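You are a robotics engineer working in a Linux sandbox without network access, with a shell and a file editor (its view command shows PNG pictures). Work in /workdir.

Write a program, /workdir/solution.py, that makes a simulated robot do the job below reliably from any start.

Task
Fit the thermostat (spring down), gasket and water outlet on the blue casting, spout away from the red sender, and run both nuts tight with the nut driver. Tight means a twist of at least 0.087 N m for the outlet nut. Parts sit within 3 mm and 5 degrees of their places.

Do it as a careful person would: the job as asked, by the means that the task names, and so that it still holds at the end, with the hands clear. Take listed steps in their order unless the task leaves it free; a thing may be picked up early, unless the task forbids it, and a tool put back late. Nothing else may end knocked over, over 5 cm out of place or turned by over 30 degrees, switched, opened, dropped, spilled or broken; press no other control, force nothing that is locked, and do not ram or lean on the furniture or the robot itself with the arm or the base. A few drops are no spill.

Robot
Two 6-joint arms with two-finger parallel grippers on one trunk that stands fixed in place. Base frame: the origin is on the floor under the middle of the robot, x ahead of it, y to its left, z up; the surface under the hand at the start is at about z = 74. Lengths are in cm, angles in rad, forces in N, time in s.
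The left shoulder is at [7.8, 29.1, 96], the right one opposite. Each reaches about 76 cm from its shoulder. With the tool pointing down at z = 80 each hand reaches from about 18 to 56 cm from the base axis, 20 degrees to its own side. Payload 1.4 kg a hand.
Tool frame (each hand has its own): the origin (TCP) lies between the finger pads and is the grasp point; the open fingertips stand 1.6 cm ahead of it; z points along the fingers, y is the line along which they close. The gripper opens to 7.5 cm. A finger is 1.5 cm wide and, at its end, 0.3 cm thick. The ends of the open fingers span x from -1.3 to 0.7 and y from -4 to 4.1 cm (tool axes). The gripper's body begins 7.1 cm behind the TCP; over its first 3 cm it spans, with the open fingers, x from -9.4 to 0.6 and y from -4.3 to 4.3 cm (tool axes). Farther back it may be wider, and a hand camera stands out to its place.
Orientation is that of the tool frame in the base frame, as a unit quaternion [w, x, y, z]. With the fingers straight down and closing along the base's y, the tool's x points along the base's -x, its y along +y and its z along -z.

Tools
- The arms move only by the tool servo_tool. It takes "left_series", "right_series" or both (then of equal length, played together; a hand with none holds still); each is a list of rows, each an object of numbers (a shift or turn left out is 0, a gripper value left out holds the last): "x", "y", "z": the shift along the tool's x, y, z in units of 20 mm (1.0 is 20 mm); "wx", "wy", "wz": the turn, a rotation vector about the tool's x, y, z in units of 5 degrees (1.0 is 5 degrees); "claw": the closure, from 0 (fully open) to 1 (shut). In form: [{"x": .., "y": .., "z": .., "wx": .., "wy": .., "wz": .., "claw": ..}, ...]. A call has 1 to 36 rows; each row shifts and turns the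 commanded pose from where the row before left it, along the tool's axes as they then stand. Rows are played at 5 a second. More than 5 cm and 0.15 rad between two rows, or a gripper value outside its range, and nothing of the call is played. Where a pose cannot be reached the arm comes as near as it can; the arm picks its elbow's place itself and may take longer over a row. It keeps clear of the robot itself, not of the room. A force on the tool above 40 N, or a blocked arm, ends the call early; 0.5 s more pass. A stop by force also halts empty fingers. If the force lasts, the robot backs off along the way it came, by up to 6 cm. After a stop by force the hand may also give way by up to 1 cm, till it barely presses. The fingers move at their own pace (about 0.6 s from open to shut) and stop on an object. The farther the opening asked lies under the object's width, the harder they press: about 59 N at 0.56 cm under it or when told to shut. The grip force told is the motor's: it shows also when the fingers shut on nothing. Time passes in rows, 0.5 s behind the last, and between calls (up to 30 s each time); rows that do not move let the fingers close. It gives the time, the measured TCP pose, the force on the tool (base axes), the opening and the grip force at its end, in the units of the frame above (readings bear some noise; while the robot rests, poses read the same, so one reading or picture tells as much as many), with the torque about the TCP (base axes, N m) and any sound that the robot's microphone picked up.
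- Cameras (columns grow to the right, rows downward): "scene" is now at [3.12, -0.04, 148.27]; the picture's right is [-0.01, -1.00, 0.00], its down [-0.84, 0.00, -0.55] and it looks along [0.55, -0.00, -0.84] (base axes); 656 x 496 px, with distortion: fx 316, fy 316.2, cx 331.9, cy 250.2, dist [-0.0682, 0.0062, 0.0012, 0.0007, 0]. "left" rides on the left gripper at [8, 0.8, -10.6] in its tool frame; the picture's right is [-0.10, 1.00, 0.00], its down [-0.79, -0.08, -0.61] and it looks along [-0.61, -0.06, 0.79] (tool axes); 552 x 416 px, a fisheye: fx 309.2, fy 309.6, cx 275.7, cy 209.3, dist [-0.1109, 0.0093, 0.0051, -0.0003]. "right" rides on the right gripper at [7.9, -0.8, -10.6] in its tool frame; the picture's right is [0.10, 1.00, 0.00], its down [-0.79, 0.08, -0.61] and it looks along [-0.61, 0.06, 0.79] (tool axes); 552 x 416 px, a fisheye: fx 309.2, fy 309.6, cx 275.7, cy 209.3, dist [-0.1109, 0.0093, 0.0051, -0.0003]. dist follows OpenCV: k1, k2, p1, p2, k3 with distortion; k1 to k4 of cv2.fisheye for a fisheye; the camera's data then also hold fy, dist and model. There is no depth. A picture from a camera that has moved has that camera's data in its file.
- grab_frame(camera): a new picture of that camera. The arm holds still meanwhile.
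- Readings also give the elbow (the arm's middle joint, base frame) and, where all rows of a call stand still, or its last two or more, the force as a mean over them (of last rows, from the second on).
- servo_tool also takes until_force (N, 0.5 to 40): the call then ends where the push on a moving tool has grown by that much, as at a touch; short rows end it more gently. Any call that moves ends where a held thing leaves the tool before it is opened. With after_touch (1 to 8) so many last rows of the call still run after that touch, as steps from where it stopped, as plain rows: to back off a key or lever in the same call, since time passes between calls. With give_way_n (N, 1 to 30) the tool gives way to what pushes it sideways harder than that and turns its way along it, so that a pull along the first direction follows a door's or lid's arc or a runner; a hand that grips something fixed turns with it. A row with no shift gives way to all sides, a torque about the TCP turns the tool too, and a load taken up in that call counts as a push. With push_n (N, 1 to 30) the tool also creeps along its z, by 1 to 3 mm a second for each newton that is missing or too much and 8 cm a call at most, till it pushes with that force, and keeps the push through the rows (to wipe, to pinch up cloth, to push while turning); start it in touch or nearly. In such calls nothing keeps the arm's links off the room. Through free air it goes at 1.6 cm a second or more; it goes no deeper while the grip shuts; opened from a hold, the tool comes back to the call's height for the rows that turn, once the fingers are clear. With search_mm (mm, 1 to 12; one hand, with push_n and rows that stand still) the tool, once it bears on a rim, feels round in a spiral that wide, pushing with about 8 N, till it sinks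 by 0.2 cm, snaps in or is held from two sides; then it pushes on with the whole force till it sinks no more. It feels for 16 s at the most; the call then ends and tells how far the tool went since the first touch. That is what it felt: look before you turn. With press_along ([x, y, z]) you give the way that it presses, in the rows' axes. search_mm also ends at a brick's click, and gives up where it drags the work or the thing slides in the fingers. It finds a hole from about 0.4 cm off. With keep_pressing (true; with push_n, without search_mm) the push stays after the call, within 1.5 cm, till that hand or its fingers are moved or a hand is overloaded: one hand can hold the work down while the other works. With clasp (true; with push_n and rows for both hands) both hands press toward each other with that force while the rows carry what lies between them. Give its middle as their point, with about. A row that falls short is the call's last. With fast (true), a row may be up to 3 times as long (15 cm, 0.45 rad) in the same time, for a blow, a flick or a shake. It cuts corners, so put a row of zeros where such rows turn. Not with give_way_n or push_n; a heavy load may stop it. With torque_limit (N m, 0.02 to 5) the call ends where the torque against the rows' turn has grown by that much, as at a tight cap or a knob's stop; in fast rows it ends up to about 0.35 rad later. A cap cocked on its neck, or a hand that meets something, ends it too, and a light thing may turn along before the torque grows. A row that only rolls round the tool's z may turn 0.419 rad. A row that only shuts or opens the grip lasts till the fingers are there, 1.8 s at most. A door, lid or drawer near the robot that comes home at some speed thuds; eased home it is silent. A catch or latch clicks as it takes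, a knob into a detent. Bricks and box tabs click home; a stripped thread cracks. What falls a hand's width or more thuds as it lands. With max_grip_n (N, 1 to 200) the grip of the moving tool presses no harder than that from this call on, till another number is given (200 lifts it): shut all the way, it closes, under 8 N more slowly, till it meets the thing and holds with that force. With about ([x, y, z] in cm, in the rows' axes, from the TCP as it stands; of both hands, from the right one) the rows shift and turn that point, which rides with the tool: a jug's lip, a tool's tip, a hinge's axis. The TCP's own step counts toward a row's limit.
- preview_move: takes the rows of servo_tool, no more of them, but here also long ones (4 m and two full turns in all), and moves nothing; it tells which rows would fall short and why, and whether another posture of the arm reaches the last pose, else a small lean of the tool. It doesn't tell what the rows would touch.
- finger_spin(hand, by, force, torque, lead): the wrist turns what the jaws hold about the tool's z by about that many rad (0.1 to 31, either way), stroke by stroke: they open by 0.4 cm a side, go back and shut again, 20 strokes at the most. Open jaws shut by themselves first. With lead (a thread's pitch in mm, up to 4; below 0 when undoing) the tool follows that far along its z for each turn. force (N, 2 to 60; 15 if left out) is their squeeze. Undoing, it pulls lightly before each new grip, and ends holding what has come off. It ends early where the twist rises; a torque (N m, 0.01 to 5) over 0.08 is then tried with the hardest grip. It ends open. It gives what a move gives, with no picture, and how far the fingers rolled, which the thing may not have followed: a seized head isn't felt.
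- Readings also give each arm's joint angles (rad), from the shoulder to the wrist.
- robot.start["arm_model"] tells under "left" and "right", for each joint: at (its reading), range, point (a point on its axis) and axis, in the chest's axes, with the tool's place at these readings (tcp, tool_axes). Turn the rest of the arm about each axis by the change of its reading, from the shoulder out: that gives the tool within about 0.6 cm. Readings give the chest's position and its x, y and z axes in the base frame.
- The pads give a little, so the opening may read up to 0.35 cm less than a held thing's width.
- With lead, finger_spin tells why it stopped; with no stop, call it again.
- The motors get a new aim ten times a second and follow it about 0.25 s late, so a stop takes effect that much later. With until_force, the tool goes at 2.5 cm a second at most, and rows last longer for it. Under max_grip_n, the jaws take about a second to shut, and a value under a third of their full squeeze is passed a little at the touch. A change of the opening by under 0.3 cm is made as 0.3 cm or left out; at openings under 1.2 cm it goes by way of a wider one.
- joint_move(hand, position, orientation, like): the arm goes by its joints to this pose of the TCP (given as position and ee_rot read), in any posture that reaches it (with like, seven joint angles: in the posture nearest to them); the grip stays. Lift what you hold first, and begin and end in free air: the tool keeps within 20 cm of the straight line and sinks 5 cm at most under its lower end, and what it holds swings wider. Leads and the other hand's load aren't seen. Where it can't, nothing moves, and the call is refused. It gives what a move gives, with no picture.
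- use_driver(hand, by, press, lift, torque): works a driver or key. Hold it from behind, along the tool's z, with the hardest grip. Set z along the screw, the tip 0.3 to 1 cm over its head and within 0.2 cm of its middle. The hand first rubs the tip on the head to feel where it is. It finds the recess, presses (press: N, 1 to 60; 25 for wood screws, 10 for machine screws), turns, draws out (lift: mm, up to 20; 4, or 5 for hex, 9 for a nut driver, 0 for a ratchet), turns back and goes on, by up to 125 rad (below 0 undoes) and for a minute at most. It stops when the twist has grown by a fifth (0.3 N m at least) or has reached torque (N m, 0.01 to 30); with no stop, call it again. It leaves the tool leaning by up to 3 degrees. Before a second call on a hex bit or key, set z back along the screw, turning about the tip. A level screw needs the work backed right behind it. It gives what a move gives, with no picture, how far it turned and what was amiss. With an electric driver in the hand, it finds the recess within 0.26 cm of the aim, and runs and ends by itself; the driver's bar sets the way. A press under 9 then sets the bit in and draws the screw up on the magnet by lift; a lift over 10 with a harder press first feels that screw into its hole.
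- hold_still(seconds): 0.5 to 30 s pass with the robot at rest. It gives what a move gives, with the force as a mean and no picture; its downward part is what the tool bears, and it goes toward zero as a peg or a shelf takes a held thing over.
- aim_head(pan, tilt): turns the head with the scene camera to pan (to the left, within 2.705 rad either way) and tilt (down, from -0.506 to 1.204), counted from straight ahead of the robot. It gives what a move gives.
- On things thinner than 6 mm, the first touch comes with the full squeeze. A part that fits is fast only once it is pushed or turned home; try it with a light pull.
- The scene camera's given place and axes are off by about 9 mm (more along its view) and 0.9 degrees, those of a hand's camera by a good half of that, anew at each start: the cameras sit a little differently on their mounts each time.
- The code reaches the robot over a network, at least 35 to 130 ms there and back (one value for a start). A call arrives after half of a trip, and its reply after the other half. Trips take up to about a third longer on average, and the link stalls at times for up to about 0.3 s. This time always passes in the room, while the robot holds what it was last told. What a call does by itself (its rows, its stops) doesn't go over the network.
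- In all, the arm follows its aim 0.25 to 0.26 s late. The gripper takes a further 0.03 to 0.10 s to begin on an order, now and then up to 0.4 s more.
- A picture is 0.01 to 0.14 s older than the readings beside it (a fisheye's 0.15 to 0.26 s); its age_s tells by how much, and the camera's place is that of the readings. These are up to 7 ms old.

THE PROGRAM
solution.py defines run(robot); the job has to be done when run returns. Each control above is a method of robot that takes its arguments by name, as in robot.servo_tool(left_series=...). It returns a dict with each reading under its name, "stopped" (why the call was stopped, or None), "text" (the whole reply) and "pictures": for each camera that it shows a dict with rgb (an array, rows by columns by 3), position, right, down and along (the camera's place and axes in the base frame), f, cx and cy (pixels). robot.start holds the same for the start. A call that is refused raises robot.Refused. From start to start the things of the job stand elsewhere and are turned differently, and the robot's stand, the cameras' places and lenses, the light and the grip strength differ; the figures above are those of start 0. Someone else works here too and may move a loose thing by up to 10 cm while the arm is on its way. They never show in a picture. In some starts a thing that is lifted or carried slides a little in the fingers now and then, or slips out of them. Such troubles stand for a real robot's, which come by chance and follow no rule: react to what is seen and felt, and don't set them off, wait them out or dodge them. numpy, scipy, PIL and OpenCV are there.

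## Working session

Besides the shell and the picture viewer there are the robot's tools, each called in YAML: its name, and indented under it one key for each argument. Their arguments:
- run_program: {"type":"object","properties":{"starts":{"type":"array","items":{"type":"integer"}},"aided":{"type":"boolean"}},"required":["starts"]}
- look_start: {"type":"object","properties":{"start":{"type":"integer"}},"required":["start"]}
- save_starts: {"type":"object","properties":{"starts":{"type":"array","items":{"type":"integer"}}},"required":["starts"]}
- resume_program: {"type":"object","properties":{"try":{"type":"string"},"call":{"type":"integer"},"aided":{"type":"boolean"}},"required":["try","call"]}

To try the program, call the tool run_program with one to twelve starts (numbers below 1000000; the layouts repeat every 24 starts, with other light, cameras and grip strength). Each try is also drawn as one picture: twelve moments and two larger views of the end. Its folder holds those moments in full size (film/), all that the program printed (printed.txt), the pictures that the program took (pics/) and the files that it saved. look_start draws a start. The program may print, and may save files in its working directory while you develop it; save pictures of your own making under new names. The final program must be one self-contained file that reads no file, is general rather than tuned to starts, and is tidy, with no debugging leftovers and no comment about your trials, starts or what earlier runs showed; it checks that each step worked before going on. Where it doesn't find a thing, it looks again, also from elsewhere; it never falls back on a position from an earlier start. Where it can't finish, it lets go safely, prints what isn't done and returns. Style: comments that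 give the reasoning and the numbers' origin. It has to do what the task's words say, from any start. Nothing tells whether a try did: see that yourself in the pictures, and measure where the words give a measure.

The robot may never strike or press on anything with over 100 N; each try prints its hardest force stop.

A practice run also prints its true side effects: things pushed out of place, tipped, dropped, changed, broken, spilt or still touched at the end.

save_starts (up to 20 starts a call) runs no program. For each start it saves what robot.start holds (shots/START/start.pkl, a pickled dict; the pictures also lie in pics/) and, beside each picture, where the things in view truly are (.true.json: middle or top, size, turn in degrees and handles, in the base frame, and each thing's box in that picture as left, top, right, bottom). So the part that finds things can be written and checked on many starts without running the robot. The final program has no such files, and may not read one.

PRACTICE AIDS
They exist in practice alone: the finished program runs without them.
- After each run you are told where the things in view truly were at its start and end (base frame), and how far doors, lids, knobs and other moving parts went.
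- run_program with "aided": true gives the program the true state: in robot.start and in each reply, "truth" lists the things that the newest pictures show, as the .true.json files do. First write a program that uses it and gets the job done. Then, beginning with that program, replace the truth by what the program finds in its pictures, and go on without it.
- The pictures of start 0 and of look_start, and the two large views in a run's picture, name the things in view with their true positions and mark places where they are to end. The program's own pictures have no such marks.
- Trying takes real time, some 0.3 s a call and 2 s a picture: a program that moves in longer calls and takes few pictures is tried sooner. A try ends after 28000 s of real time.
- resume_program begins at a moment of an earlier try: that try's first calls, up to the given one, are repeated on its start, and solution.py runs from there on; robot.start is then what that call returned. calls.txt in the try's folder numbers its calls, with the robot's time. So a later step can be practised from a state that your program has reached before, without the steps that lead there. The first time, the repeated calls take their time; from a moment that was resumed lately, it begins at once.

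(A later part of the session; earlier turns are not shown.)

```bash
cd /workdir && cat src/70_handling.py src/80_job.py
```

```text
# ---------------------------------------------------------------- taking things and putting them down

HOVER = 3.5


class Handling(Bench):

    def stops(self, thing):
        """Poses on a free place in which a thing can be left to be taken anew, and what each costs at least."""
        reach = np.linalg.norm(thing.corners[:, :2], axis=1).max()
        obstacles = self.all_but(thing)
        places = []
        for x, y in box(np.arange(-22, 15, 2), np.arange(-28, 29, 2), [0])[:, :2]:
            level = BOARD_TOP if over_board((x, y)) > 0 else TABLE
            if abs(over_board((x, y))) > max(reach + 0.5, 3):
                around = np.vstack([ring(r, level + 0.7, 12) for r in np.linspace(0, reach + 2, 5)]) + [x, y, 0]
                if obstacles.clearance(around).min() > 0.65:
                    places.append(np.array([x, y, level]))
        # The hands turn farthest in front of the casting.
        places.sort(key=lambda p: np.linalg.norm(p[:2] - [-16, 0.4 * thing.pose[1, 3]]))
        if not places:
            raise Failed(f'there is no free place for the {thing.name}')
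        lying = thing.laid(frame(rot=thing.pose[:3, :3]))
        poses = [(turn(Z, a) @ lying, np.inf) for a in degrees(0, 360, 15)]
        if thing in self.nuts and abs(thing.pose[2, 2]) < 0.9:
            # Let go with a tilt of up to 30 degrees, a nut falls on its face; it would take 48 to fall back.
            poses += [(thing.laid(turn(Z, a) @ turn(X, tilt)), 1 + 2 * tilt ** 2)
                      for a in degrees(0, 360, 15) for tilt in degrees(-30, 31, 15)]
        return frame(places[0]) @ np.array([[p] for p, _ in poses]), np.array([c for _, c in poses])

    def plan(self, thing, goals, extra=0.0):
        """The best hand, grasp and place to carry a thing to, and whether that is a goal or just a stop on the way.

        Each goal is a series of poses that must all be had; `extra` adds a cost for each hand and grasp."""
        obstacles = self.all_but(thing) + self.room
        poses = thing.pose @ thing.grasps
        # At a lean of about 25 degrees the camera sees most and the wedge of the fingers is still clear of things.
        lean = np.arccos(-thing.grasps[:, 2, 2]) * np.sign(-thing.grasps[:, 2, 0] + 1e-9)
        style = thing.penalty + np.where(thing.penalty < MAKESHIFT, (lean - 0.45) ** 2, 0)
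        taking = style + [self.costs(hand, poses, thing.open, obstacles) for hand in self.hands]
        for cost, hand in zip(taking, self.hands):
            # A hand that is there already needn't look again.
            cost -= 0.3 * np.array([np.isfinite(c) and self.is_over(hand, p) for c, p in zip(cost, poses)])

        def leaving(places, wanted):
            cost = np.full((2, len(places), len(poses)), np.inf)
            for i, hand in enumerate(self.hands):
                tools = places[:, :, None] @ thing.grasps[wanted[i]]
                cost[i][:, wanted[i]] = self.costs(hand, tools, thing.width + 0.5, obstacles).max(1)
            return cost

        fit_for_goal = np.where(thing.penalty < MAKESHIFT, extra, np.inf) + np.zeros((2, 1))
        places, cost = goals, leaving(goals, np.isfinite(taking + fit_for_goal)) + fit_for_goal[:, None]
        if np.isinf((taking[:, None] + cost).min()):
            onward = leaving(goals, np.isfinite(fit_for_goal)).min(1) + fit_for_goal
            places, to_go = self.stops(thing)
            there = leaving(places, np.ones((2, len(poses)), bool))
            # Work back from the goals: each round allows one more stop.
            for _ in range(3):
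                to_go = np.minimum(to_go, 1 + (there + style + onward[:, None]).min((0, 2)))
                cost = there + to_go[:, None]
                onward = np.minimum(onward, cost.min(1))
        total = taking[:, None] + cost
        if np.isinf(total.min()):
            raise Failed(f'the {thing.name} can\'t be reached as it lies')
        hand, place, grasp = np.unravel_index(total.argmin(), total.shape)
        return self.hands[hand], thing.grasps[grasp], places[place, 0], places is goals

    def is_over(self, hand, pose):
        distance, angle = gap(hand.pose, raised(pose, HOVER))
        return distance < 1.5 and angle < 0.3

    def take(self, thing, goals, extra=0.0):
        """Get a thing into a hand that can bring it to one of the goals; returns that hand and goal."""
        near, seen = np.array([-8.0, 0, 0]), False
        for _ in range(14):
            if thing.pose is None:
                self.find(thing, near)
                seen = False
            near = thing.pose[:3, 3]
            hand, grasp, place, final = self.plan(thing, goals, extra)
            if not (seen and self.is_over(hand, thing.pose @ grasp)):
                self.go(hand, raised(thing.pose @ grasp, HOVER), thing.open)
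                seen = self.spot(thing, [self.look(hand)])
                continue
            seen = False
            if self.pick(hand, thing, grasp):
                if final:
                    return hand, place
                self.set_down(hand, place)
        raise Failed(f'the {thing.name} could not be taken')

    def pick(self, hand, thing, grasp):
        """From above a thing: close in, look again, grip and lift. Says whether it is in the hand."""
        hand.line(raised(thing.pose @ grasp, 1.0), opening=thing.open)
        view = self.look(hand)
        fit = locate(thing.shape, thing.pose, [view], spread(thing.pose, 0.12, 0.02, 0.005, 0.05), self.all_but(thing), draws=3)
        if fit.merit < 0.5:
            hand.line(raised(hand.pose, HOVER - 1))
            return False
        thing.pose = fit.pose
        hand.line(thing.pose @ grasp, 3)
        hand.settle(thing.pose @ grasp)
        hand.jaws(0, thing.squeeze)
        # The pads give by up to 0.35 cm.
        if not -0.45 < hand.opening - thing.width < 0.3:
            hand.jaws(thing.open)
            hand.line(raised(hand.pose, HOVER))
            return False
        # Closing has centred it between the pads and turned a nut's flats to them.
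        hand.held, hand.grip = thing, inv(hand.pose) @ thing.pose
        hand.grip[1, 3] = inv(grasp)[1, 3]
        if thing in self.nuts and abs(thing.pose[2, 2]) > 0.9:
            hand.grip = hand.grip @ turn(Z, wrap(np.arctan2(-hand.grip[1, 0], hand.grip[1, 1]), np.pi / 3))
        thing.fitted = False
        hand.line(raised(hand.pose, 4.5), 5)
        self.see_held(hand, 0.1)
        return True

    def see_held(self, hand, doubt=0.03):
        """Look at the thing in the hand, which may have slid; returns its pose."""
        thing, view = hand.held, self.look(hand)
        if hand.opening < 0.5 * thing.width:
            raise Failed(f'the {thing.name} is not in the hand')
        others, back = self.all_but(thing), np.kron(np.eye(2), hand.grip[:3, :3])
        fit = locate(thing.shape, hand.load, [view], [doubt] * 3 + [doubt / 2] * 3, others, draws=2)
        # Between the pads it can shift along the tool's x and z and turn about its y.
        slid = locate(thing.shape, hand.load, [view], back.T @ np.diag(np.square([0.3, 0.05, 0.3, 0.02, 0.15, 0.02])) @ back, others)
        fit = slid if slid.merit > fit.merit + 0.1 else fit
        if fit.merit < 0.4:
            raise Failed(f'the {thing.name} can\'t be made out in the hand')
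        hand.grip = inv(hand.pose) @ fit.pose
        return fit.pose

    def bring(self, hand, goal, height):
        """Carry the thing held to `height` above a goal, and correct its place by eye."""
        if gap(hand.load, raised(goal, height))[0] > 3.5:
            self.go(hand, raised(goal, height + 2) @ inv(hand.grip))
            self.see_held(hand, 0.05)
        for _ in range(3):
            hand.line(raised(goal, height) @ inv(hand.grip), 3)
            believed = hand.load
            if gap(self.see_held(hand), believed)[0] < 0.2:
                break
        hand.settle(raised(goal, height) @ inv(hand.grip), tries=2)

    def rub(self, hand, pose, radius, force):
        """Press the thing held on and lead it round a spiral, out and back, so that it finds its place."""
        radii = radius * np.interp(np.arange(28), [0, 12, 19, 27], [0.3, 1, 1, 0])
        spiral = [shift(r * np.cos(a), r * np.sin(a), 0) @ pose for r, a in zip(radii, degrees(0, 28 * 45, 45))]
        hand.guide((pose, 0 * Z, 3 + int(4 * gap(hand.load, pose)[0])), (pose, -force * Z, 3), *[(p, -force * Z, 1) for p in spiral])

    def let_go(self, hand, room=1.2, lift=4.0):
        """Stop pressing, open the jaws and draw them off upward."""
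        hand.line(hand.pose)
        hand.held.pose, hand.held = hand.load, None
        hand.jaws(min(WIDEST, hand.opening + room))
        hand.line(raised(hand.pose, lift), 4)

    def set_down(self, hand, place):
        thing = hand.held
        self.bring(hand, place, 1.0)
        hand.guide((place, 0 * Z, 6), (place, -2 * Z, 3))
        self.let_go(hand)
        rests = frame(place[:3, 3] * [1, 1, 0] + Z * (BOARD_TOP if over_board(place[:3, 3]) > 0 else TABLE))
        thing.pose = rests @ thing.laid(frame(rot=thing.pose[:3, :3]))
        self.spot(thing, [self.look(hand)])


# ---------------------------------------------------------------- the job

FLANGE_TOP = GASKET_THICK + FLANGE_THICK
NUT_STARTED = STUD_TOP + NUT_HIGH / 2 - 0.11      # a nut sinks 0.11 cm onto the stud's chamfer before the thread takes it
NUT_TIGHT = FLANGE_TOP + NUT_HIGH / 2
SOCKET_DEPTH = 0.82
PITCH = 0.1
STROKE = 60 * DEG                                 # from one pair of the handle's flats to the next
# A seated nut resists by 0.009 N m more with each degree. The reading wanders by 0.05 N m, so a rise of 0.25 is
# safely over the 0.087 asked for, and with half a stroke more still far from the 1.5 that the thread bears.
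TIGHT = 0.25


class Job(Handling):

    def check(self, hand, thing, goal, across, up, tilt):
        """Look whether a thing that has been let go lies at its goal; it then counts as fitted."""
        thing.pose = goal
        view = self.look(hand)
        fit = locate(thing.shape, goal, [view], spread(goal, 0.1, 0.15, 0.04, 0.04), self.all_but(thing))
        off = fit.pose[:3, 3] - goal[:3, 3]
        if fit.merit < 0.5 or np.hypot(*off[:2]) > across or off[2] > up or tilt_of(fit.pose) > tilt * DEG:
            thing.pose = fit.pose if fit.merit > 0.5 else goal
            raise Failed(f'the {thing.name} is not in its place')
        thing.fitted = True

    def lower(self, hand, goal, height, radius, force, down):
        """Work the thing held into its place, till it is seen to be less than `down` above it."""
        for wider in (1, 1.4, 1.8):
            self.bring(hand, goal, height)
            self.rub(hand, goal, wider * radius, force)
            pose = self.see_held(hand)
            if pose[2, 3] < goal[2, 3] + down and np.hypot(*(pose - goal)[:2, 3]) < 0.3:
                return
        raise Failed(f'the {hand.held.name} does not go into its place')

    def fit_thermostat(self):
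        hand, goal = self.take(self.thermostat, spun(shift(0, 0, SEAT), 15)[:, None])
        self.bring(hand, goal, 3.2)             # the spring's end just above the face
        self.lower(hand, goal, 0.8, 0.4, 7, 0.11)
        self.let_go(hand, 1.0)
        self.check(hand, self.thermostat, goal, 0.2, 0.13, 2.5)

    def fit_gasket(self):
        # The fingertips stand out below the gasket, so it is let go on the studs, half a centimetre up.
        hand, goal = self.take(self.gasket, spun(shift(0, 0, 0.55), 180)[:, None])
        self.lower(hand, goal, 1.4, 0.2, 1.5, 0.6)
        self.let_go(hand, 0.8)
        self.check(hand, self.gasket, raised(goal, -0.55), 0.25, 0.22, 3.5)

    def fit_outlet(self):
        hand, goal = self.take(self.outlet, shift(0, 0, GASKET_THICK)[None, None])
        self.lower(hand, goal, 1.8, 0.25, 4, 0.35)
        self.let_go(hand, 1.0)
        self.check(hand, self.outlet, goal, 0.25, 0.25, 3)

    def start_nut(self, nut, side):
        """Set a nut on a stud and give it its first part of a turn with the fingers."""
        twist = turn(Z, -30 * DEG)
        goals = spun(shift(0, side * STUD_Y, NUT_STARTED), 10)
        hand, goal = self.take(nut, np.stack([goals, goals @ twist], 1))
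        for radius in (0.25, 0.35, 0.45, 0.35):
            self.bring(hand, goal, 0.5)
            self.rub(hand, goal, radius, 6)
            # Once the thread has it, it stays down under a light pull.
            hand.guide((goal @ twist, -5 * Z, 8), (goal @ twist, 8 * Z, 5))
            pose = self.see_held(hand)
            if np.hypot(*(pose - goal)[:2, 3]) < 0.2 and abs(pose[2, 3] - NUT_STARTED) < 0.18:
                break
        else:
            raise Failed('a nut does not catch on its stud')
        hand.guide((pose, 0 * Z, 3))
        goal = frame(goal[:3, 3]) @ turn(Z, yaw_of(hand.load))
        self.let_go(hand, 0.9, 2.5)
        self.check(hand, nut, goal, 0.2, 0.3, 12)

    # -- the nut driver

    def arcs(self, place):
        """For each heading of the driver at a place, the poses that it passes in turning in and in its strokes."""
        return np.array([[raised(start, z) @ turn(Z, a * DEG) for z, a in ((0, 0), (0, -40), (0, -80), (-1, 0), (-1, -80))]
                         for start in spun(frame(place), 10)])

    def stud(self, nut):
        return np.r_[nut.pose[:2, 3], NUT_STARTED + NUT_HIGH / 2]

    def take_driver(self):
        """Take the driver with a hand and a lean that will do for both nuts."""
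        driver, obstacles = self.driver, self.all_but(self.driver) + self.room
        first, second = (self.arcs(self.stud(nut)) for nut in self.nuts)
        extra = [self.costs(hand, second[:, :, None] @ driver.grasps, driver.open, obstacles).max(1).min(0) for hand in self.hands]
        return self.take(driver, first, np.array(extra))[0]

    def hook_in(self, hand, goal, tilt, twist, depth):
        """Get the socket's mouth from the top of a nut or hole (goal) `depth` down over or into it.

        Tilted, its low rim drops over the edge even when some millimetres off; drawn along it centres itself."""
        back = -unit((goal @ inv(hand.grip))[:3, 2] * [1, 1, 0])

        def pose(aside, up, tilt, twist=0.0):
            return frame(aside * back + up * Z) @ about(goal[:3, 3], turn(np.cross(Z, back), tilt)) @ goal @ turn(Z, twist)

        self.bring(hand, pose(0.3, 0, tilt), 0.8)
        hand.guide((pose(0.3, -0.5, tilt), 0 * Z, 5), (pose(0.3, -0.5, tilt), -2 * Z, 3), (pose(0, -0.4, tilt), -2 * Z - 2 * back, 5),
                   (pose(0, -0.4, 0), -3 * Z - back, 8), (pose(0, -0.7, 0, 0.4 * twist), -3 * Z, 5),
                   (pose(0, -depth, 0, twist), -2 * Z, 5), (pose(0, -depth - 0.1, 0, twist), 0 * Z, 3))
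        reached = self.see_held(hand, 0.05)
        return reached[2, 3] < goal[2, 3] - 0.45 and np.hypot(*(reached - goal)[:2, 3]) < 0.4

    def engage(self, hand, nut):
        """Set the socket on a nut; returns the driver's pose at the end of a stroke."""
        arcs = self.arcs(self.stud(nut))
        cost = self.costs(hand, arcs @ inv(hand.grip), self.driver.open, self.all_but(self.driver) + self.room).max(1)
        if np.isinf(cost.min()):
            raise Failed('there is no room to turn the nut driver')
        start = frame(nut.pose[:3, 3] + NUT_HIGH / 2 * Z) @ turn(Z, yaw_of(arcs[cost.argmin(), 0]))
        for _ in range(4):
            # The socket takes the nut when the handle's flats are in line with the nut's.
            behind = (yaw_of(start) - yaw_of(nut.pose)) % STROKE
            if self.hook_in(hand, start @ turn(Z, -behind), 9 * DEG, -22 * DEG, 1.2):
                return raised(start, -SOCKET_DEPTH) @ turn(Z, -max(behind + 22 * DEG, 70 * DEG))
            # It may have dragged the nut round.
            hand.line(raised(hand.pose, 2.5), 3)
            view, others = self.look(hand), self.all_but(nut)
            fits = [fit_edges(NUT, nut.pose @ turn(Z, a), [view], [0.04, 0.04, 0.05, 0.005, 0.005, 0.15], others, widest=3)
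                    for a in degrees(0, 60, 10)]
            nut.pose = frame(nut.pose[:3, 3]) @ turn(Z, yaw_of(max(fits, key=lambda fit: fit.merit).pose))
        raise Failed('the socket does not go over the nut')

    def arc(self, hand, pose, start, end):
        """What to send to turn the driver from one angle to another."""
        rows = eased(2 + int(abs(end - start) / 0.1))
        return hand.commands([pose @ turn(Z, start + s * (end - start)) @ inv(hand.grip) for s in rows])

    def drive(self, hand, end):
        """Turn the nut down stroke by stroke till it is tight. The driver stands on the nut while the jaws go back."""
        # Friction keeps a hand 0.25 cm above its aim on the way down.
        end = raised(end, -0.25)
        hand.play(self.arc(hand, end, wrap(yaw_of(hand.load) - yaw_of(end)), 0))
        torques = []
        for _ in range(round((NUT_STARTED - NUT_TIGHT) / PITCH * 6) + 8):
            back = [hand.sent] * 3 + self.arc(hand, end, 0, STROKE)
            ahead = back[-1:] * 5 + self.arc(hand, end, STROKE, STROKE / 2)
            hand.play(back + ahead, [self.driver.open] * (len(back) + 1) + [0] * (len(ahead) - 1), max_grip_n=200)
            for rest in ([], self.arc(hand, end, STROKE / 2, 0)):
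                if rest:
                    hand.play(rest)
                if abs(hand.opening - self.driver.width) > 0.45:
                    raise Failed('the nut driver is not between the fingers')
                if hand.torque[2] > TIGHT + min(0.2, np.median(torques) if len(torques) > 5 else 0.2):
                    return
                torques.append(hand.torque[2])
            end = raised(end, -PITCH / 6)
        raise Failed('a nut does not come tight')

    def tighten(self, nut):
        hand = next((hand for hand in self.hands if hand.held is self.driver), None) or self.take_driver()
        self.drive(hand, self.engage(hand, nut))
        hand.line(hand.pose)
        seated = shift(*nut.pose[:2, 3], NUT_TIGHT) @ turn(Z, yaw_of(hand.load))
        hand.line(raised(hand.pose, 3), 2)
        nut.pose = seated
        self.see_held(hand, 0.2)
        self.check(hand, nut, seated, 0.2, 0.22, 12)

    def return_driver(self):
        driver = self.driver
        hand = next((hand for hand in self.hands if hand.held is driver), None)
        tops = spun(frame(HOLDER), 10)
        goals = np.stack([tops, raised(tops, -3)], 1)
        hand = hand or self.take(driver, goals)[0]
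        cost = self.costs(hand, goals @ inv(hand.grip), driver.open, self.all_but(driver) + self.room).max(1)
        top = tops[cost.argmin()]
        for _ in range(4):
            if self.hook_in(hand, top, 12 * DEG, 0, 1.2):
                break
            hand.line(raised(hand.pose, 2), 3)
        else:
            raise Failed('the nut driver does not go into its holder')
        hand.guide((raised(top, -3), -3 * Z, 10))
        self.see_held(hand, 0.05)
        self.let_go(hand, 1.8, 5.5)
        self.check(hand, driver, raised(top, -3), 0.3, 0.6, 8)

    # -- all of it

    def recover(self):
        """After a failed step: get the hands up and find out what they still hold."""
        for hand in self.hands:
            if hand.held and hand.opening < 0.5 * hand.held.width:
                hand.held.pose, hand.held = None, None
            if hand.pose[2, 3] < 8:
                hand.line(raised(hand.pose, 3), 3)

    def attempt(self, step, *args):
        for tries_left in (3, 2, 1, 0):
            try:
                return step(*args)
            except Failed as trouble:
                if not tries_left:
                    raise
                print(f'Trying again, since {trouble}.')
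                self.recover()

    def steps(self):
        return [('the thermostat', self.fit_thermostat), ('the gasket', self.fit_gasket), ('the outlet', self.fit_outlet),
                ('starting the left nut', lambda: self.start_nut(self.nuts[0], 1)),
                ('starting the right nut', lambda: self.start_nut(self.nuts[1], -1)),
                ('tightening the left nut', lambda: self.tighten(self.nuts[0])),
                ('tightening the right nut', lambda: self.tighten(self.nuts[1])),
                ('putting the nut driver back', self.return_driver)]
```

```bash
cd /workdir && cat devtools.py dev.py b.sh mk.py mont.py x.py; ls runs | tail; ls runs/024_start2 | head -80
```

```text
# ---------------------------------------------------------------- DEV
import pickle, os, time
np.set_printoptions(precision=2, suppress=True, linewidth=170)
class Spy:
    def __init__(s, robot): s._r = robot; s.calls = 0; s.start = robot.start; s.truth = robot.start.get('truth'); s.Refused = robot.Refused; s.t = 0; s.tq = None
    def __getattr__(s, n):
        if n.startswith('_'): raise AttributeError(n)
        f = getattr(s._r, n)
        def g(**k):
            r = f(**k); s.calls += 1
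            if 'pictures' in r and r['pictures'] and r.get('truth'): s.truth = r['truth']
            s.t = r.get('time_s', s.t)
            if s.tq is not None: s.tq.append(r)
            if r.get('stopped'): log(f'[{s.calls}] STOPPED', r['stopped'])
            tail = r.get('text', '').split('head pan, tilt')[-1].split(']', 1)[-1].strip() if 'head pan, tilt' in r.get('text', '') else ''
            if n == 'servo_tool' and tail and 'mean' not in tail: log(f'[{s.calls}] TEXT', tail[:200])
            return r
        return g
class _P(pickle.Pickler):
    def persistent_id(s, o): return 'robot' if isinstance(o, Spy) else None
    def reducer_override(s, o):
        if isinstance(o, type) and o.__name__ in _MINE: return (eval, ('__import__("builtins")._cls["%s"]' % o.__name__,))
        return NotImplemented
_MINE = ('Hand', 'Bench', 'Thing', 'Shape', 'Estimate', 'Linkage', 'View', 'Fit', 'Job', 'Handling')
import builtins
builtins._cls = globals()
def dump(o, name):
    with open(name, 'wb') as f: _P(f).dump(o)
def undump(name, robot=None):
    class U(pickle.Unpickler):
        def persistent_load(s, p): return robot
    return U(open(name, 'rb')).load()
def checkpoint(b, name):
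    dump((b, b.robot.calls, getattr(b.robot, 'origin', None)), f'ck_{name}.pkl')
def resume(robot, path):
    b, robot.calls, robot.origin = undump(path, robot)
    return b
def true(robot, name):
    return [(np.array(t['centre']) - robot.origin, t['yaw'], t['tilt']) for t in robot.truth if t['name'].endswith(name)]
def overlay(robot, v, items, name, centre=None, r=70):
    sc = 2 if centre is None else max(2, int(300 / r))
    im = cv2.resize((255 * (v.rgb[..., ::-1] / 255.) ** .75).astype(np.uint8), None, fx=sc, fy=sc, interpolation=cv2.INTER_CUBIC)
    for shape, t, others in items:
        e = v.edges_of(shape, t, others)
        if not len(e): continue
        uv, n = v.normals(e, t); o, s = v.steps(uv, n, e[:, 16], 2); ok = (s * np.exp(-.5 * (o / .7) ** 2)).max(1) > 0.2
        for u, k in zip(uv, ok): cv2.circle(im, tuple(int(a) for a in ((u + .5) * sc - .5) * 8), int(8 * max(.6, sc / 5)), (0, 255, 0) if k else (0, 0, 255), -1, cv2.LINE_AA, 3)
    if centre is not None:
        c = (v.pixels(centre) * sc).astype(int); r = int(r * sc); im = cv2.copyMakeBorder(im, r, r, r, r, 0); c = np.clip(c, 0, np.array(im.shape[1::-1]) - 2 * r); im = im[c[1]:c[1] + 2 * r, c[0]:c[0] + 2 * r]
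    cv2.imwrite(f'o_{robot.calls:03d}_{name}.png', im[::-1, ::-1] if v.fisheye else im)
def log(*a):
    with open('log.txt', 'a') as f: print(*a, file=f)
def truth_of(robot, t):
    if not robot.truth or getattr(robot, 'origin', None) is None: return ''
    n = {'thermostat': 'wax thermostat', 'outlet': 'water outlet', 'nut': 'outlet nut', 'nut driver': 'driver'}.get(t.name, t.name)
    c = true(robot, n)
    if not c: return ' true ?'
    if t.pose is not None: c = [min(c, key=lambda k: np.linalg.norm(k[0] - t.pose[:3, 3]))]
    return ' true ' + ' '.join('%s y%d t%d' % (k[0].round(1), wrap((k[1] + 90) * DEG) / DEG, k[2]) for k in c)
def ps(p): return 'None' if p is None else '%s y%.0f t%.1f' % (p[:3, 3], yaw_of(p) / DEG, tilt_of(p) / DEG)
_last = {}
def hook(cls, name, after=None, before=None):
    f = getattr(cls, name)
    def g(self, *a, **k):
        if before: before(self, *a, **k)
        t0 = time.process_time(); r = f(self, *a, **k); _last['cpu_' + name] = _last.get('cpu_' + name, 0) + time.process_time() - t0
        if after: after(self, r, *a, **k)
        return r
    setattr(cls, name, g)
def instrument():
    global locate
    loc = locate
    def locate(*a, **k):
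        f = loc(*a, **k); _last['fits'] = _last.get('fits', [])[-1:] + [f]; return f
    def L(s, *a): log('[%d]' % s.robot.calls, *a)
    def looked(s, v, h):
        _last['view'] = v
        g = [t for t in s.robot.truth or [] if 'parts board' in t['name']]
        if not v.fit or v.fit.share < .6: L(s, '  POOR LOOK', h.side, v.fit and '%.2f %d' % (v.fit.share, v.fit.count))
        elif np.linalg.norm(h.pose[:3, 3] - _last['p'][:3, 3]) > .25: L(s, '  look jump', h.side, h.pose[:3, 3] - _last['p'][:3, 3], '%.2f' % v.fit.share)
    hook(Bench, 'look', looked, lambda s, h: _last.update(p=h.pose))
    def pic(s, t, tag):
        if t.pose is not None: overlay(s.robot, _last['view'], [(t.shape, t.pose, s.all_but(t))], tag + '_' + t.name.replace(' ', ''), t.pose[:3, 3], 40 if t.name == 'nut' else 140)
    def spotted(s, r, t, vs):
        L(s, ' spot', t.name, ps(t.pose), truth_of(s.robot, t))
        if len(vs) == 1: pic(s, t, 'spot')
    hook(Bench, 'spot', spotted)
    hook(Bench, 'find', None, lambda s, t, n: L(s, ' FIND', t.name))
    def planned(s, r, t, *a, **k):
        h, g, p, fin = r; T = t.pose @ g; i = abs(t.grasps - g).sum((1, 2)).argmin()
        L(s, ' plan', t.name, h.side, 'pen %.1f lean %.0f' % (t.penalty[i], np.arccos(-T[2, 2]) / DEG), 'q', (h.estimate.angles(T) / DEG).round(), '->', (h.estimate.angles(p @ g) / DEG).round(), 'goal' if fin else 'STOP ' + ps(p))
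    hook(Handling, 'plan', planned)
    hook(Handling, 'pick', lambda s, r, h, t, g: L(s, ' pick', t.name, r, h.opening))
    def seen(s, r, h, *a):
        s.loose(); L(s, '  held', ps(r), 'm', *['%.2f' % f.merit for f in _last['fits']], 'dg', (inv(_last['g']) @ h.grip)[:3, 3], 'F', h.force, truth_of(s.robot, h.held)); pic(s, h.held, 'held')
    hook(Handling, 'see_held', seen, lambda s, h, *a: _last.update(g=h.grip))
    hook(Handling, 'rub', lambda s, r, h, p, rad, f: L(s, ' rubbed', rad, f, ps(h.load)))
    hook(Job, 'hook_in', lambda s, r, *a: L(s, ' hook_in', r))
    c = Job.check
    def check(s, h, t, goal, *a):
        try: c(s, h, t, goal, *a)
        finally: f = _last['fits'][-1]; L(s, ' check', t.name, ps(f.pose), 'm %.2f' % f.merit, truth_of(s.robot, t)); pic(s, t, 'check')
    Job.check = check
    d = Job.drive
    def drive(s, h, end):
        s.robot.tq = []
        try: d(s, h, end)
        finally: L(s, ' drive', len(s.robot.tq), np.array([r[h.side + '_torque'][2] for r in s.robot.tq])[np.r_[0:4, -8:0] if len(s.robot.tq) > 8 else slice(None)], 'open', *np.percentile([r[h.side + '_opening'] for r in s.robot.tq], [0, 50, 100])); s.robot.tq = None
    Job.drive = drive
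    hook(Job, 'recover', None, lambda s: L(s, ' RECOVER', sys.exc_info()[1]))
    hook(Bench, 'travel'); hook(Bench, 'costs')
import sys, traceback
def dev_run(robot, ck=None, first=0, last=99):
    robot = Spy(robot); instrument(); t0 = time.time()
    if ck: job = resume(robot, ck)
    else:
        job = Job(robot); job.find_board()
        g = [t for t in robot.truth or [] if 'gasket' in t['name']]
        robot.origin = np.r_[np.array(g[0]['centre'][:2]) - [6.5, 22], 81] if g else None
        job.survey()
    name = ''
    try:
        for i, (name, step) in list(enumerate(job.steps()))[first:last]:
            checkpoint(job, str(i)); log('==', i, name, 'call', robot.calls, 't=%.0f' % robot.t, 'real %.0f' % (time.time() - t0))
            job.attempt(step)
        checkpoint(job, 'end')
        for h in job.hands: job.park(h)
        print('DONE')
    except Exception as e:
        log(traceback.format_exc()); print('FAILED', name, repr(e))
    log('real %.0f cpu %.0f' % (time.time() - t0, time.process_time()), {k: round(v) for k, v in _last.items() if k.startswith('cpu')})
import glob,pickle,sys,time,json,os
for f in sorted(glob.glob('/workdir/src/[0-8]*.py')): exec(compile(open(f).read(),f,'exec'))
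from mont import mont
np.set_printoptions(precision=3,suppress=True,linewidth=170)
def rd(r,h):
    q=r[h+'_ee_rot']; return frame(r[h+'_position'],Rotation.from_quat([q[1],q[2],q[3],q[0]]).as_matrix())
def paint_on(v,items,sc=2,crop=None,gam=0.8,flip=True,others=None):
    im=(255*(v.rgb[...,::-1]/255.)**gam).astype(np.uint8)
    im=cv2.resize(im,None,fx=sc,fy=sc,interpolation=cv2.INTER_CUBIC)
    for shape,t in items:
        e=v.edges_of(shape,t,others)
        if not len(e): continue
        uv,n=v.normals(e,t); o,s=v.steps(uv,n,e[:,16],2); ok=(s*np.exp(-.5*(o/.7)**2)).max(1)>0.3
        for u,k in zip(uv,ok): cv2.circle(im,tuple(int(a) for a in ((u+.5)*sc-.5)*8),int(8*max(.6,sc/4)),(0,255,0) if k else (0,0,255),-1,cv2.LINE_AA,3)
    if crop is not None:
        c,r=crop; c=(np.array(c)*sc).astype(int); r=int(r*sc); im=cv2.copyMakeBorder(im,r,r,r,r,0); c=np.clip(c,0,np.array(im.shape[1::-1])-2*r); im=im[c[1]:c[1]+2*r,c[0]:c[0]+2*r]
    return im[::-1,::-1].copy() if flip and v.fisheye else im
exec(compile(open('/workdir/devtools.py').read(),'devtools','exec'))
def true_poses(truth,origin):
    out=[]
    for t in truth:
        c=np.array(t['centre'])-origin; yaw=(t['yaw']+90)*DEG; n=t['name']
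        if 'wax' in n: out.append(('thermostat',frame(c+[0,0,.7]),t['tilt']))
        elif n=='water outlet': out.append(('outlet',frame(c-[0,0,3.7])@turn(Z,yaw)@shift(-1.15,0,0),t['tilt']))
        elif n=='outlet nut': out.append(('nut',frame(c)@turn(Z,yaw),t['tilt']))
        elif 'gasket' in n: out.append(('gasket',frame(c-[0,0,.1])@turn(Z,yaw),t['tilt']))
        elif 'driver' in n: out.append(('nut driver',frame(c-[0,0,4.9])@turn(Z,yaw),t['tilt']))
    return out
def surveys(pat='runs/023_*'):
    for d in sorted(glob.glob(pat),key=lambda s:int(s.split('start')[1])):
        if os.path.exists(d+'/survey.pkl'):
            b,vs,tr,o=undump(d+'/survey.pkl')
            for v in vs: v.rgb=v.rgb.astype(np.float32)
            th={}
            for t in tr:
                for k in t: th[k['name'],tuple(k['centre'])]=k
            yield d.split('start')[1],b,vs,true_poses(th.values(),o)
#!/bin/sh
cd /workdir; python mk.py; cat src/[0-8]*.py devtools.py "$@" > solution.py; python -c "import ast;ast.parse(open('/workdir/solution.py').read())"
import re
def mk():
    s=open('/workdir/models.src').read()
    open('/workdir/src/30_models.py','w').write(s.replace('«','').replace('»',''))
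if __name__=='__main__': mk()
import cv2,numpy as np,sys
def mont(files,out,cols,scale=1.0,crop=None,labels=None):
    ims=[]
    for i,f in enumerate(files):
        im=cv2.imread(f) if isinstance(f,str) else f
        if crop: im=im[crop[1]:crop[3],crop[0]:crop[2]]
        im=cv2.resize(im,None,fx=scale,fy=scale,interpolation=cv2.INTER_CUBIC if scale>1 else cv2.INTER_AREA)
        l=labels[i] if labels else (f.split('/')[-1][:-4] if isinstance(f,str) else str(i))
        cv2.putText(im,str(l),(3,14),cv2.FONT_HERSHEY_SIMPLEX,0.5,(0,0,0),3);cv2.putText(im,str(l),(3,14),cv2.FONT_HERSHEY_SIMPLEX,0.5,(255,255,255),1)
        ims.append(im)
    H=max(i.shape[0] for i in ims);W=max(i.shape[1] for i in ims)
    rows=(len(ims)+cols-1)//cols
    M=np.zeros((rows*H,cols*W,3),np.uint8)
    for i,im in enumerate(ims): M[i//cols*H:i//cols*H+im.shape[0],i%cols*W:i%cols*W+im.shape[1]]=im
    cv2.imwrite(out,M)
if __name__=='__main__':
    mont(sys.argv[4:],sys.argv[1],int(sys.argv[2]),float(sys.argv[3]))
def run(robot): dev_run(robot)
023_start2
023_start3
023_start4
023_start5
023_start6
023_start7
023_start8
023_start9
024_start13
024_start2
calls.txt
ck_0.pkl
ck_1.pkl
ck_2.pkl
ck_3.pkl
ck_4.pkl
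ck_5.pkl
film
film.png
log.txt
o_020_spot_thermostat.png
o_030_held_thermostat.png
o_032_held_thermostat.png
o_034_held_thermostat.png
o_038_held_thermostat.png
o_043_held_thermostat.png
o_047_check_thermostat.png
o_049_spot_gasket.png
o_059_held_gasket.png
o_061_held_gasket.png
o_063_held_gasket.png
o_068_held_gasket.png
o_072_check_gasket.png
o_075_spot_outlet.png
o_085_held_outlet.png
o_087_held_outlet.png
o_089_held_outlet.png
o_094_held_outlet.png
o_098_check_outlet.png
o_101_spot_nut.png
o_111_held_nut.png
o_113_held_nut.png
o_115_held_nut.png
o_117_held_nut.png
o_122_held_nut.png
o_127_check_nut.png
o_138_spot_nut.png
o_140_spot_nut.png
o_150_held_nut.png
o_152_held_nut.png
o_154_held_nut.png
o_159_held_nut.png
o_164_check_nut.png
o_166_spot_nutdriver.png
o_174_held_nutdriver.png
o_176_held_nutdriver.png
o_178_held_nutdriver.png
o_182_held_nutdriver.png
o_186_held_nutdriver.png
o_188_held_nutdriver.png
o_192_held_nutdriver.png
o_196_held_nutdriver.png
o_198_held_nutdriver.png
o_202_held_nutdriver.png
o_206_held_nutdriver.png
o_208_held_nutdriver.png
o_212_held_nutdriver.png
o_216_held_nutdriver.png
o_218_held_nutdriver.png
o_222_held_nutdriver.png
o_296_held_nutdriver.png
o_297_check_nut.png
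o_300_held_nutdriver.png
o_302_held_nutdriver.png
o_304_held_nutdriver.png
pics
printed.txt
solution.py
```

```bash
cd /workdir && cat runs/024_start2/log.txt | cut -c1-220 | sed -n 1,200p | tail -120
```

```text
[75]  spot outlet [  9.09 -18.25  -5.48] y-10 t0.3  true [ 10.4 -18.4  -1.8] y-9 t0
[75]  plan outlet right pen 0.0 lean 30 q [ 14.  53. -14. -68.   3.   8.] -> [ 37.  47. -17. -59.  -3.  -3.] goal
[85]   held [  8.61 -18.33  -1.66] y-10 t1.3 m 0.83 0.83 dg [0.05 0.01 0.  ] F [ 0.7 -0.2 -4.3]  true [ 10.1 -18.5   2. ] y-9 t1
[85]  pick outlet True 5.08
[87]   held [-0.31 -0.17  3.57] y1 t0.9 m 0.82 0.82 dg [ 0.01 -0.   -0.  ] F [-2.3 -2.3 -1.5]  true [ 1.2 -0.1  7.3] y0 t1
[89]   held [-0.34 -0.17  1.99] y1 t1.0 m 0.82 0.83 dg [ 0.  0. -0.] F [ 0.2 -0.9  1.3]  true [ 1.1 -0.1  5.7] y0 t1
[93]  rubbed 0.25 4 [-0.12 -0.06  0.  ] y-0 t0.3
[94]   held [-0.04 -0.08  0.15] y0 t0.1 m 0.74 0.74 dg [ 0.01  0.   -0.  ] F [4.3 2.9 7.4]  true [ 1.4 -0.1  3.9] y0 t0
[98]  check outlet [-0.08 -0.1   0.19] y0 t0.1 m 0.77  true [ 1.4 -0.1  3.9] y0 t0
== 3 starting the left nut call 98 t=189 real 221
[98]  plan nut left pen 0.0 lean 32 q [-44.  38.  19. -70.  26.  58.] -> [-29.  37.  -1. -65.   8.  14.] goal
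[101]   look jump left [ 0.26  0.15 -0.01] 0.74
[101]  spot nut [-12.01   3.    -6.53] y22 t0.1  true [-11.9   3.   -6.6] y144 t0
[101]  plan nut left pen 0.0 lean 24 q [-41.  40.  14. -62.  19.  59.] -> [-28.  44. -14. -50.   5.  15.] goal
[111]   held [-11.95   3.12  -2.19] y23 t0.5 m 0.97 0.98 dg [-0.05 -0.   -0.01] F [ 0.  -0.9 -2.1]  true [-11.9   3.   -2.2] y143 t0
[111]  pick nut True 0.92
[113]   held [-0.06  4.81  4.63] y-10 t1.1 m 0.89 0.92 dg [-0.01 -0.   -0.01] F [-6.1  3.2 -0.5]  true [-0.1  4.7  4.7] y109 t1
[115]   held [0.12 4.86 2.56] y-10 t0.4 m 0.93 0.93 dg [-0.    0.01  0.  ] F [-1.6  1.6  1.8]  true [0.1 4.8 2.6] y109 t0
[117]   held [0.05 4.76 2.48] y-10 t0.5 m 0.93 0.90 dg [-0. -0.  0.] F [-0.2  0.2  2. ]  true [0.  4.7 2.5] y109 t0
[120]  rubbed 0.25 6 [-0.11  4.74  1.77] y-10 t0.5
[122]   held [-0.    4.64  1.86] y-40 t0.9 m 0.83 0.84 dg [ 0.03 -0.    0.05] F [-5.   1.4 -8.7]  true [0.  4.6 1.9] y80 t0
[127]  check nut [0.03 4.66 1.87] y-40 t0.1 m 1.00  true [0.  4.6 1.9] y80 t0
== 4 starting the right nut call 127 t=243 real 288
[127]  plan nut right pen 0.0 lean 32 q [ 43.  44.   7. -75.  22.  43.] -> [ 30.  40.  -6. -64.  11.  20.] goal
[130]  spot nut None  true [0.  4.6 1.9] y80 t0 [ -8.7 -17.   -5.1] y117 t0
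[130]  FIND nut
[133]  spot nut None  true [0.  4.6 1.9] y80 t0
[135]  spot nut None  true [0.  4.6 1.9] y80 t0 [ -8.7 -17.   -5.1] y117 t0
[138]  spot nut [ -8.7  -17.01  -5.06] y-2 t0.0  true [ -8.7 -17.   -5.1] y117 t0
[138]  plan nut right pen 0.0 lean 32 q [ 28.  26.  38. -92. -15. -23.] -> [ 30.  40.  -6. -64.  11.  20.] goal
[140]  spot nut [ -8.74 -17.    -5.06] y-1 t0.0  true [ -8.7 -17.   -5.1] y117 t0
[140]  plan nut right pen 0.0 lean 32 q [ 27.  26.  38. -92. -14. -22.] -> [ 30.  40.  -6. -64.  11.  20.] goal
[150]   held [ -8.96 -17.14  -0.86] y-1 t0.7 m 0.82 0.83 dg [-0.02 -0.01 -0.03] F [ 0.2  0.2 -3.2]  true [ -8.9 -17.2  -0.8] y119 t0
[150]  pick nut True 0.92
[152]   held [ 0.04 -4.77  4.57] y50 t0.3 m 0.94 0.95 dg [ 0.   -0.01 -0.  ] F [-5.9 -3.2  0.3]  true [ 0.1 -4.8  4.5] y170 t1
[154]   held [-0.05 -4.81  2.45] y50 t0.4 m 0.89 0.90 dg [-0.  0.  0.] F [ 0.  -0.7  3.3]  true [ 0.  -4.8  2.4] y170 t1
[157]  rubbed 0.25 6 [-0.03 -4.66  1.72] y50 t0.2
[159]   look jump right [-0.15 -0.15 -0.19] 0.78
[159]   held [-0.08 -4.63  1.95] y20 t0.2 m 0.90 0.92 dg [0.01 0.   0.02] F [ 5.1  1.9 -4.9]  true [ 0.  -4.6  1.9] y140 t0
[164]  check nut [-0.03 -4.58  1.92] y20 t0.3 m 0.96  true [ 0.  -4.6  1.9] y140 t0
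== 5 tightening the left nut call 164 t=323 real 382
[164]  plan nut driver right pen 0.0 lean 50 q [  -2.   17.   46. -108.   22.   23.] -> [ 33.  44. -20. -63.  35.  37.] goal
[166]   look jump right [-0.01  0.23  0.19] 0.84
[166]  spot nut driver [ -3.39 -28.95  -5.72] y32 t2.3  true [ -3.5 -29.   -0.6] y0 t0
[166]  plan nut driver right pen 0.0 lean 48 q [  -3.   19.   42. -103.   25.   28.] -> [ 33.  44. -20. -62.  34.  38.] goal
[174]   held [ -3.66 -28.97  -1.42] y29 t2.2 m 0.78 0.78 dg [-0.06 -0.01  0.06] F [-0.1  0.2 -2.4]  true [ -3.7 -29.    3.6] y0 t0
[174]  pick nut driver True 3.06
[176]   held [-0.61  4.11  4.67] y21 t8.1 m 0.71 0.67 dg [ 0.01  0.01 -0.  ] F [0.8 0.2 1.5]  true [-1.5  3.7  9.6] y-6 t10
[178]   held [-0.66  4.25  2.89] y21 t8.1 m 0.67 0.67 dg [-0.  0. -0.] F [ 0.5 -0.2  1.5]  true [-1.5  3.8  7.8] y-6 t10
[182]   held [0.39 4.73 2.11] y-1 t1.4 m 0.73 0.73 dg [ 0.01  0.   -0.03] F [-4.3 -2.5  9. ]  true [-0.1  4.7  7.1] y-29 t2
[182]  hook_in False
[184]   look jump right [-0.02 -0.13 -0.25] 0.80
[186]   look jump right [-0.28  0.17  0.01] 0.78
[186]   held [-0.69  4.59  3.01] y58 t8.5 m 0.62 0.64 dg [-0.01 -0.   -0.02] F [-4.8 -4.2 -0.9]  true [-1.2  3.5  7.9] y29 t8
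[188]   held [-0.46  4.29  2.93] y57 t8.0 m 0.60 0.58 dg [ 0.01 -0.   -0.01] F [-0.5 -0.2  1.2]  true [-1.   3.2  7.9] y29 t8
[192]   held [0.98 5.2  2.2 ] y36 t2.8 m 0.63 0.66 dg [-0.03  0.03  0.  ] F [1.1 0.3 6.8]  true [0.4 4.6 7.2] y6 t0
[192]  hook_in False
[194]   look jump right [-0.2  -0.04 -0.21] 0.78
[196]   look jump right [-0.26  0.1  -0.02] 0.78
[196]   held [-0.86  4.36  2.47] y39 t7.3 m 0.63 0.64 dg [-0.    0.01 -0.01] F [ 4.2  5.  -0.9]  true [-1.7  3.5  7.4] y9 t5
[198]   held [-0.68  4.22  2.48] y40 t7.6 m 0.63 0.64 dg [-0.    0.01 -0.01] F [ 3.9  3.8 -1.4]  true [-1.5  3.4  7.4] y9 t5
[202]   held [-0.41  3.96  0.76] y17 t1.9 m 0.68 0.71 dg [-0.02 -0.08  0.01] F [-5.1 -3.1  2.5]  true [-0.8  3.9  5.8] y-13 t4
[202]  hook_in False
[206]   look jump right [-0.25  0.13 -0.03] 0.78
[206]   held [-0.72  4.31  2.53] y50 t7.9 m 0.58 0.63 dg [-0.01  0.    0.  ] F [ 3.3  0.8 -1.7]  true [-1.4  3.3  7.4] y20 t5
[208]   held [-0.66  4.24  2.54] y50 t7.9 m 0.58 0.65 dg [-0.01  0.03  0.01] F [ 2.5  2.5 -1.2]  true [-1.3  3.2  7.5] y20 t5
[212]   held [-0.4   4.04  0.76] y28 t1.7 m 0.69 0.69 dg [-0.01 -0.02 -0.  ] F [-4.7 -4.3  2.7]  true [-0.7  3.8  5.8] y0 t4
[212]  hook_in False
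[214]  RECOVER the socket does not go over the nut
[216]   look jump right [-0.27  0.13 -0.06] 0.77
[216]   held [-1.09  3.93  2.39] y45 t3.1 m 0.54 0.64 dg [-0.59 -0.04  0.01] F [ 4.8  4.9 -1.9]  true [-1.5  3.5  7.4] y15 t5
[218]   held [-0.53  4.06  2.47] y45 t7.6 m 0.60 0.54 dg [-0.01 -0.    0.01] F [ 4.1  2.8 -1.9]  true [-1.2  3.3  7.4] y15 t9
[222]   held [0.1  4.74 1.45] y25 t0.6 m 0.67 0.67 dg [-0.02  0.01  0.01] F [-5.4 -4.7  3.1]  true [-0.2  4.5  6.4] y-4 t2
[222]  hook_in True
[293]  drive 71 [0.09 0.08 0.07 0.08 0.09 0.08 0.1  0.12 0.08 0.07 0.12 0.4 ] open 2.6 2.69 3.09
[296]   POOR LOOK right 0.57 621
[296]   held [-0.19  4.73  1.02] y11 t6.1 m 0.71 0.76 dg [-0.3  -0.06  0.02] F [ -0.2 -11.  -13.4]  true [-0.8  5.   6.1] y75 t6
[297]   POOR LOOK right 0.58 604
[297]  check nut [-0.    4.55  1.28] y8 t0.5 m 0.00  true [-0.4  4.6  1.5] y75 t3
[297]  RECOVER the nut is not in its place
[300]   look jump right [-0.14 -0.09 -0.25] 0.64
[300]   held [-0.16  4.43  1.34] y66 t7.2 m 0.67 0.68 dg [-0.01 -0.05  0.06] F [ 2.9  2.9 -5.5]  true [-0.6  4.   6.3] y127 t8
[302]   held [-0.11  4.44  1.29] y66 t6.5 m 0.67 0.66 dg [ 0.   -0.01  0.02] F [ -2.8  -0.3 -11.3]  true [-0.5  4.   6.2] y129 t7
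[304]   look jump right [ 0.04 -0.08  0.25] 0.74
[304]   held [0.19 4.84 0.96] y45 t2.2 m 0.67 0.74 dg [-0.06 -0.    0.03] F [-5.1 -6.5  5.9]  true [0.1 4.9 5.9] y108 t4
[304]  hook_in True
[306]  drive 2 [ 0.44 -0.02] open 2.58 3.625 4.67
[306]  RECOVER the nut driver is not between the fingers
Traceback (most recent call last):
  File "solution.py", line 1776, in dev_run
    job.attempt(step)
    ~~~~~~~~~~~^^^^^^
  File "solution.py", line 1636, in attempt
    return step(*args)
  File "solution.py", line 1647, in <lambda>
    ('tightening the left nut', lambda: self.tighten(self.nuts[0])),
                                        ~~~~~~~~~~~~^^^^^^^^^^^^^^
  File "solution.py", line 1596, in tighten
    self.drive(hand, self.engage(hand, nut))
                     ~~~~~~~~~~~^^^^^^^^^^^
  File "solution.py", line 1558, in engage
    if self.hook_in(hand, start @ turn(Z, -behind), 9 * DEG, -22 * DEG, 1.2):
       ~~~~~~~~~~~~^^^^^^^^^^^^^^^^^^^^^^^^^^^^^^^^^^^^^^^^^^^^^^^^^^^^^^^^^
  File "solution.py", line 1717, in g
    t0 = time.process_time(); r = f(self, *a, **k); _last['cpu_' + name] = _last.get('cpu_' + name, 0) + time.process_time() - t0
                                  ~^^^^^^^^^^^^^^^
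  File "solution.py", line 1541, in hook_in
    self.bring(hand, pose(0.3, 0, tilt), 0.8)
    ~~~~~~~~~~^^^^^^^^^^^^^^^^^^^^^^^^^^^^^^^
  File "solution.py", line 1412, in bring
    if gap(self.see_held(hand), believed)[0] < 0.2:
           ~~~~~~~~~~~~~^^^^^^
  File "solution.py", line 1717, in g
    t0 = time.process_time(); r = f(self, *a, **k); _last['cpu_' + name] = _last.get('cpu_' + name, 0) + time.process_time() - t0
                                  ~^^^^^^^^^^^^^^^
  File "solution.py", line 1400, in see_held
    raise Failed(f'the {thing.name} can\'t be made out in the hand')
<run_path>.Failed: the nut driver can't be made out in the hand

real 1197 cpu 79 {'cpu_costs': 3, 'cpu_travel': 2, 'cpu_look': 40, 'cpu_spot': 12, 'cpu_plan': 3, 'cpu_see_held': 34, 'cpu_pick': 9, 'cpu_rub': 0, 'cpu_find': 2, 'cpu_hook_in': 16, 'cpu_recover': 0}
```

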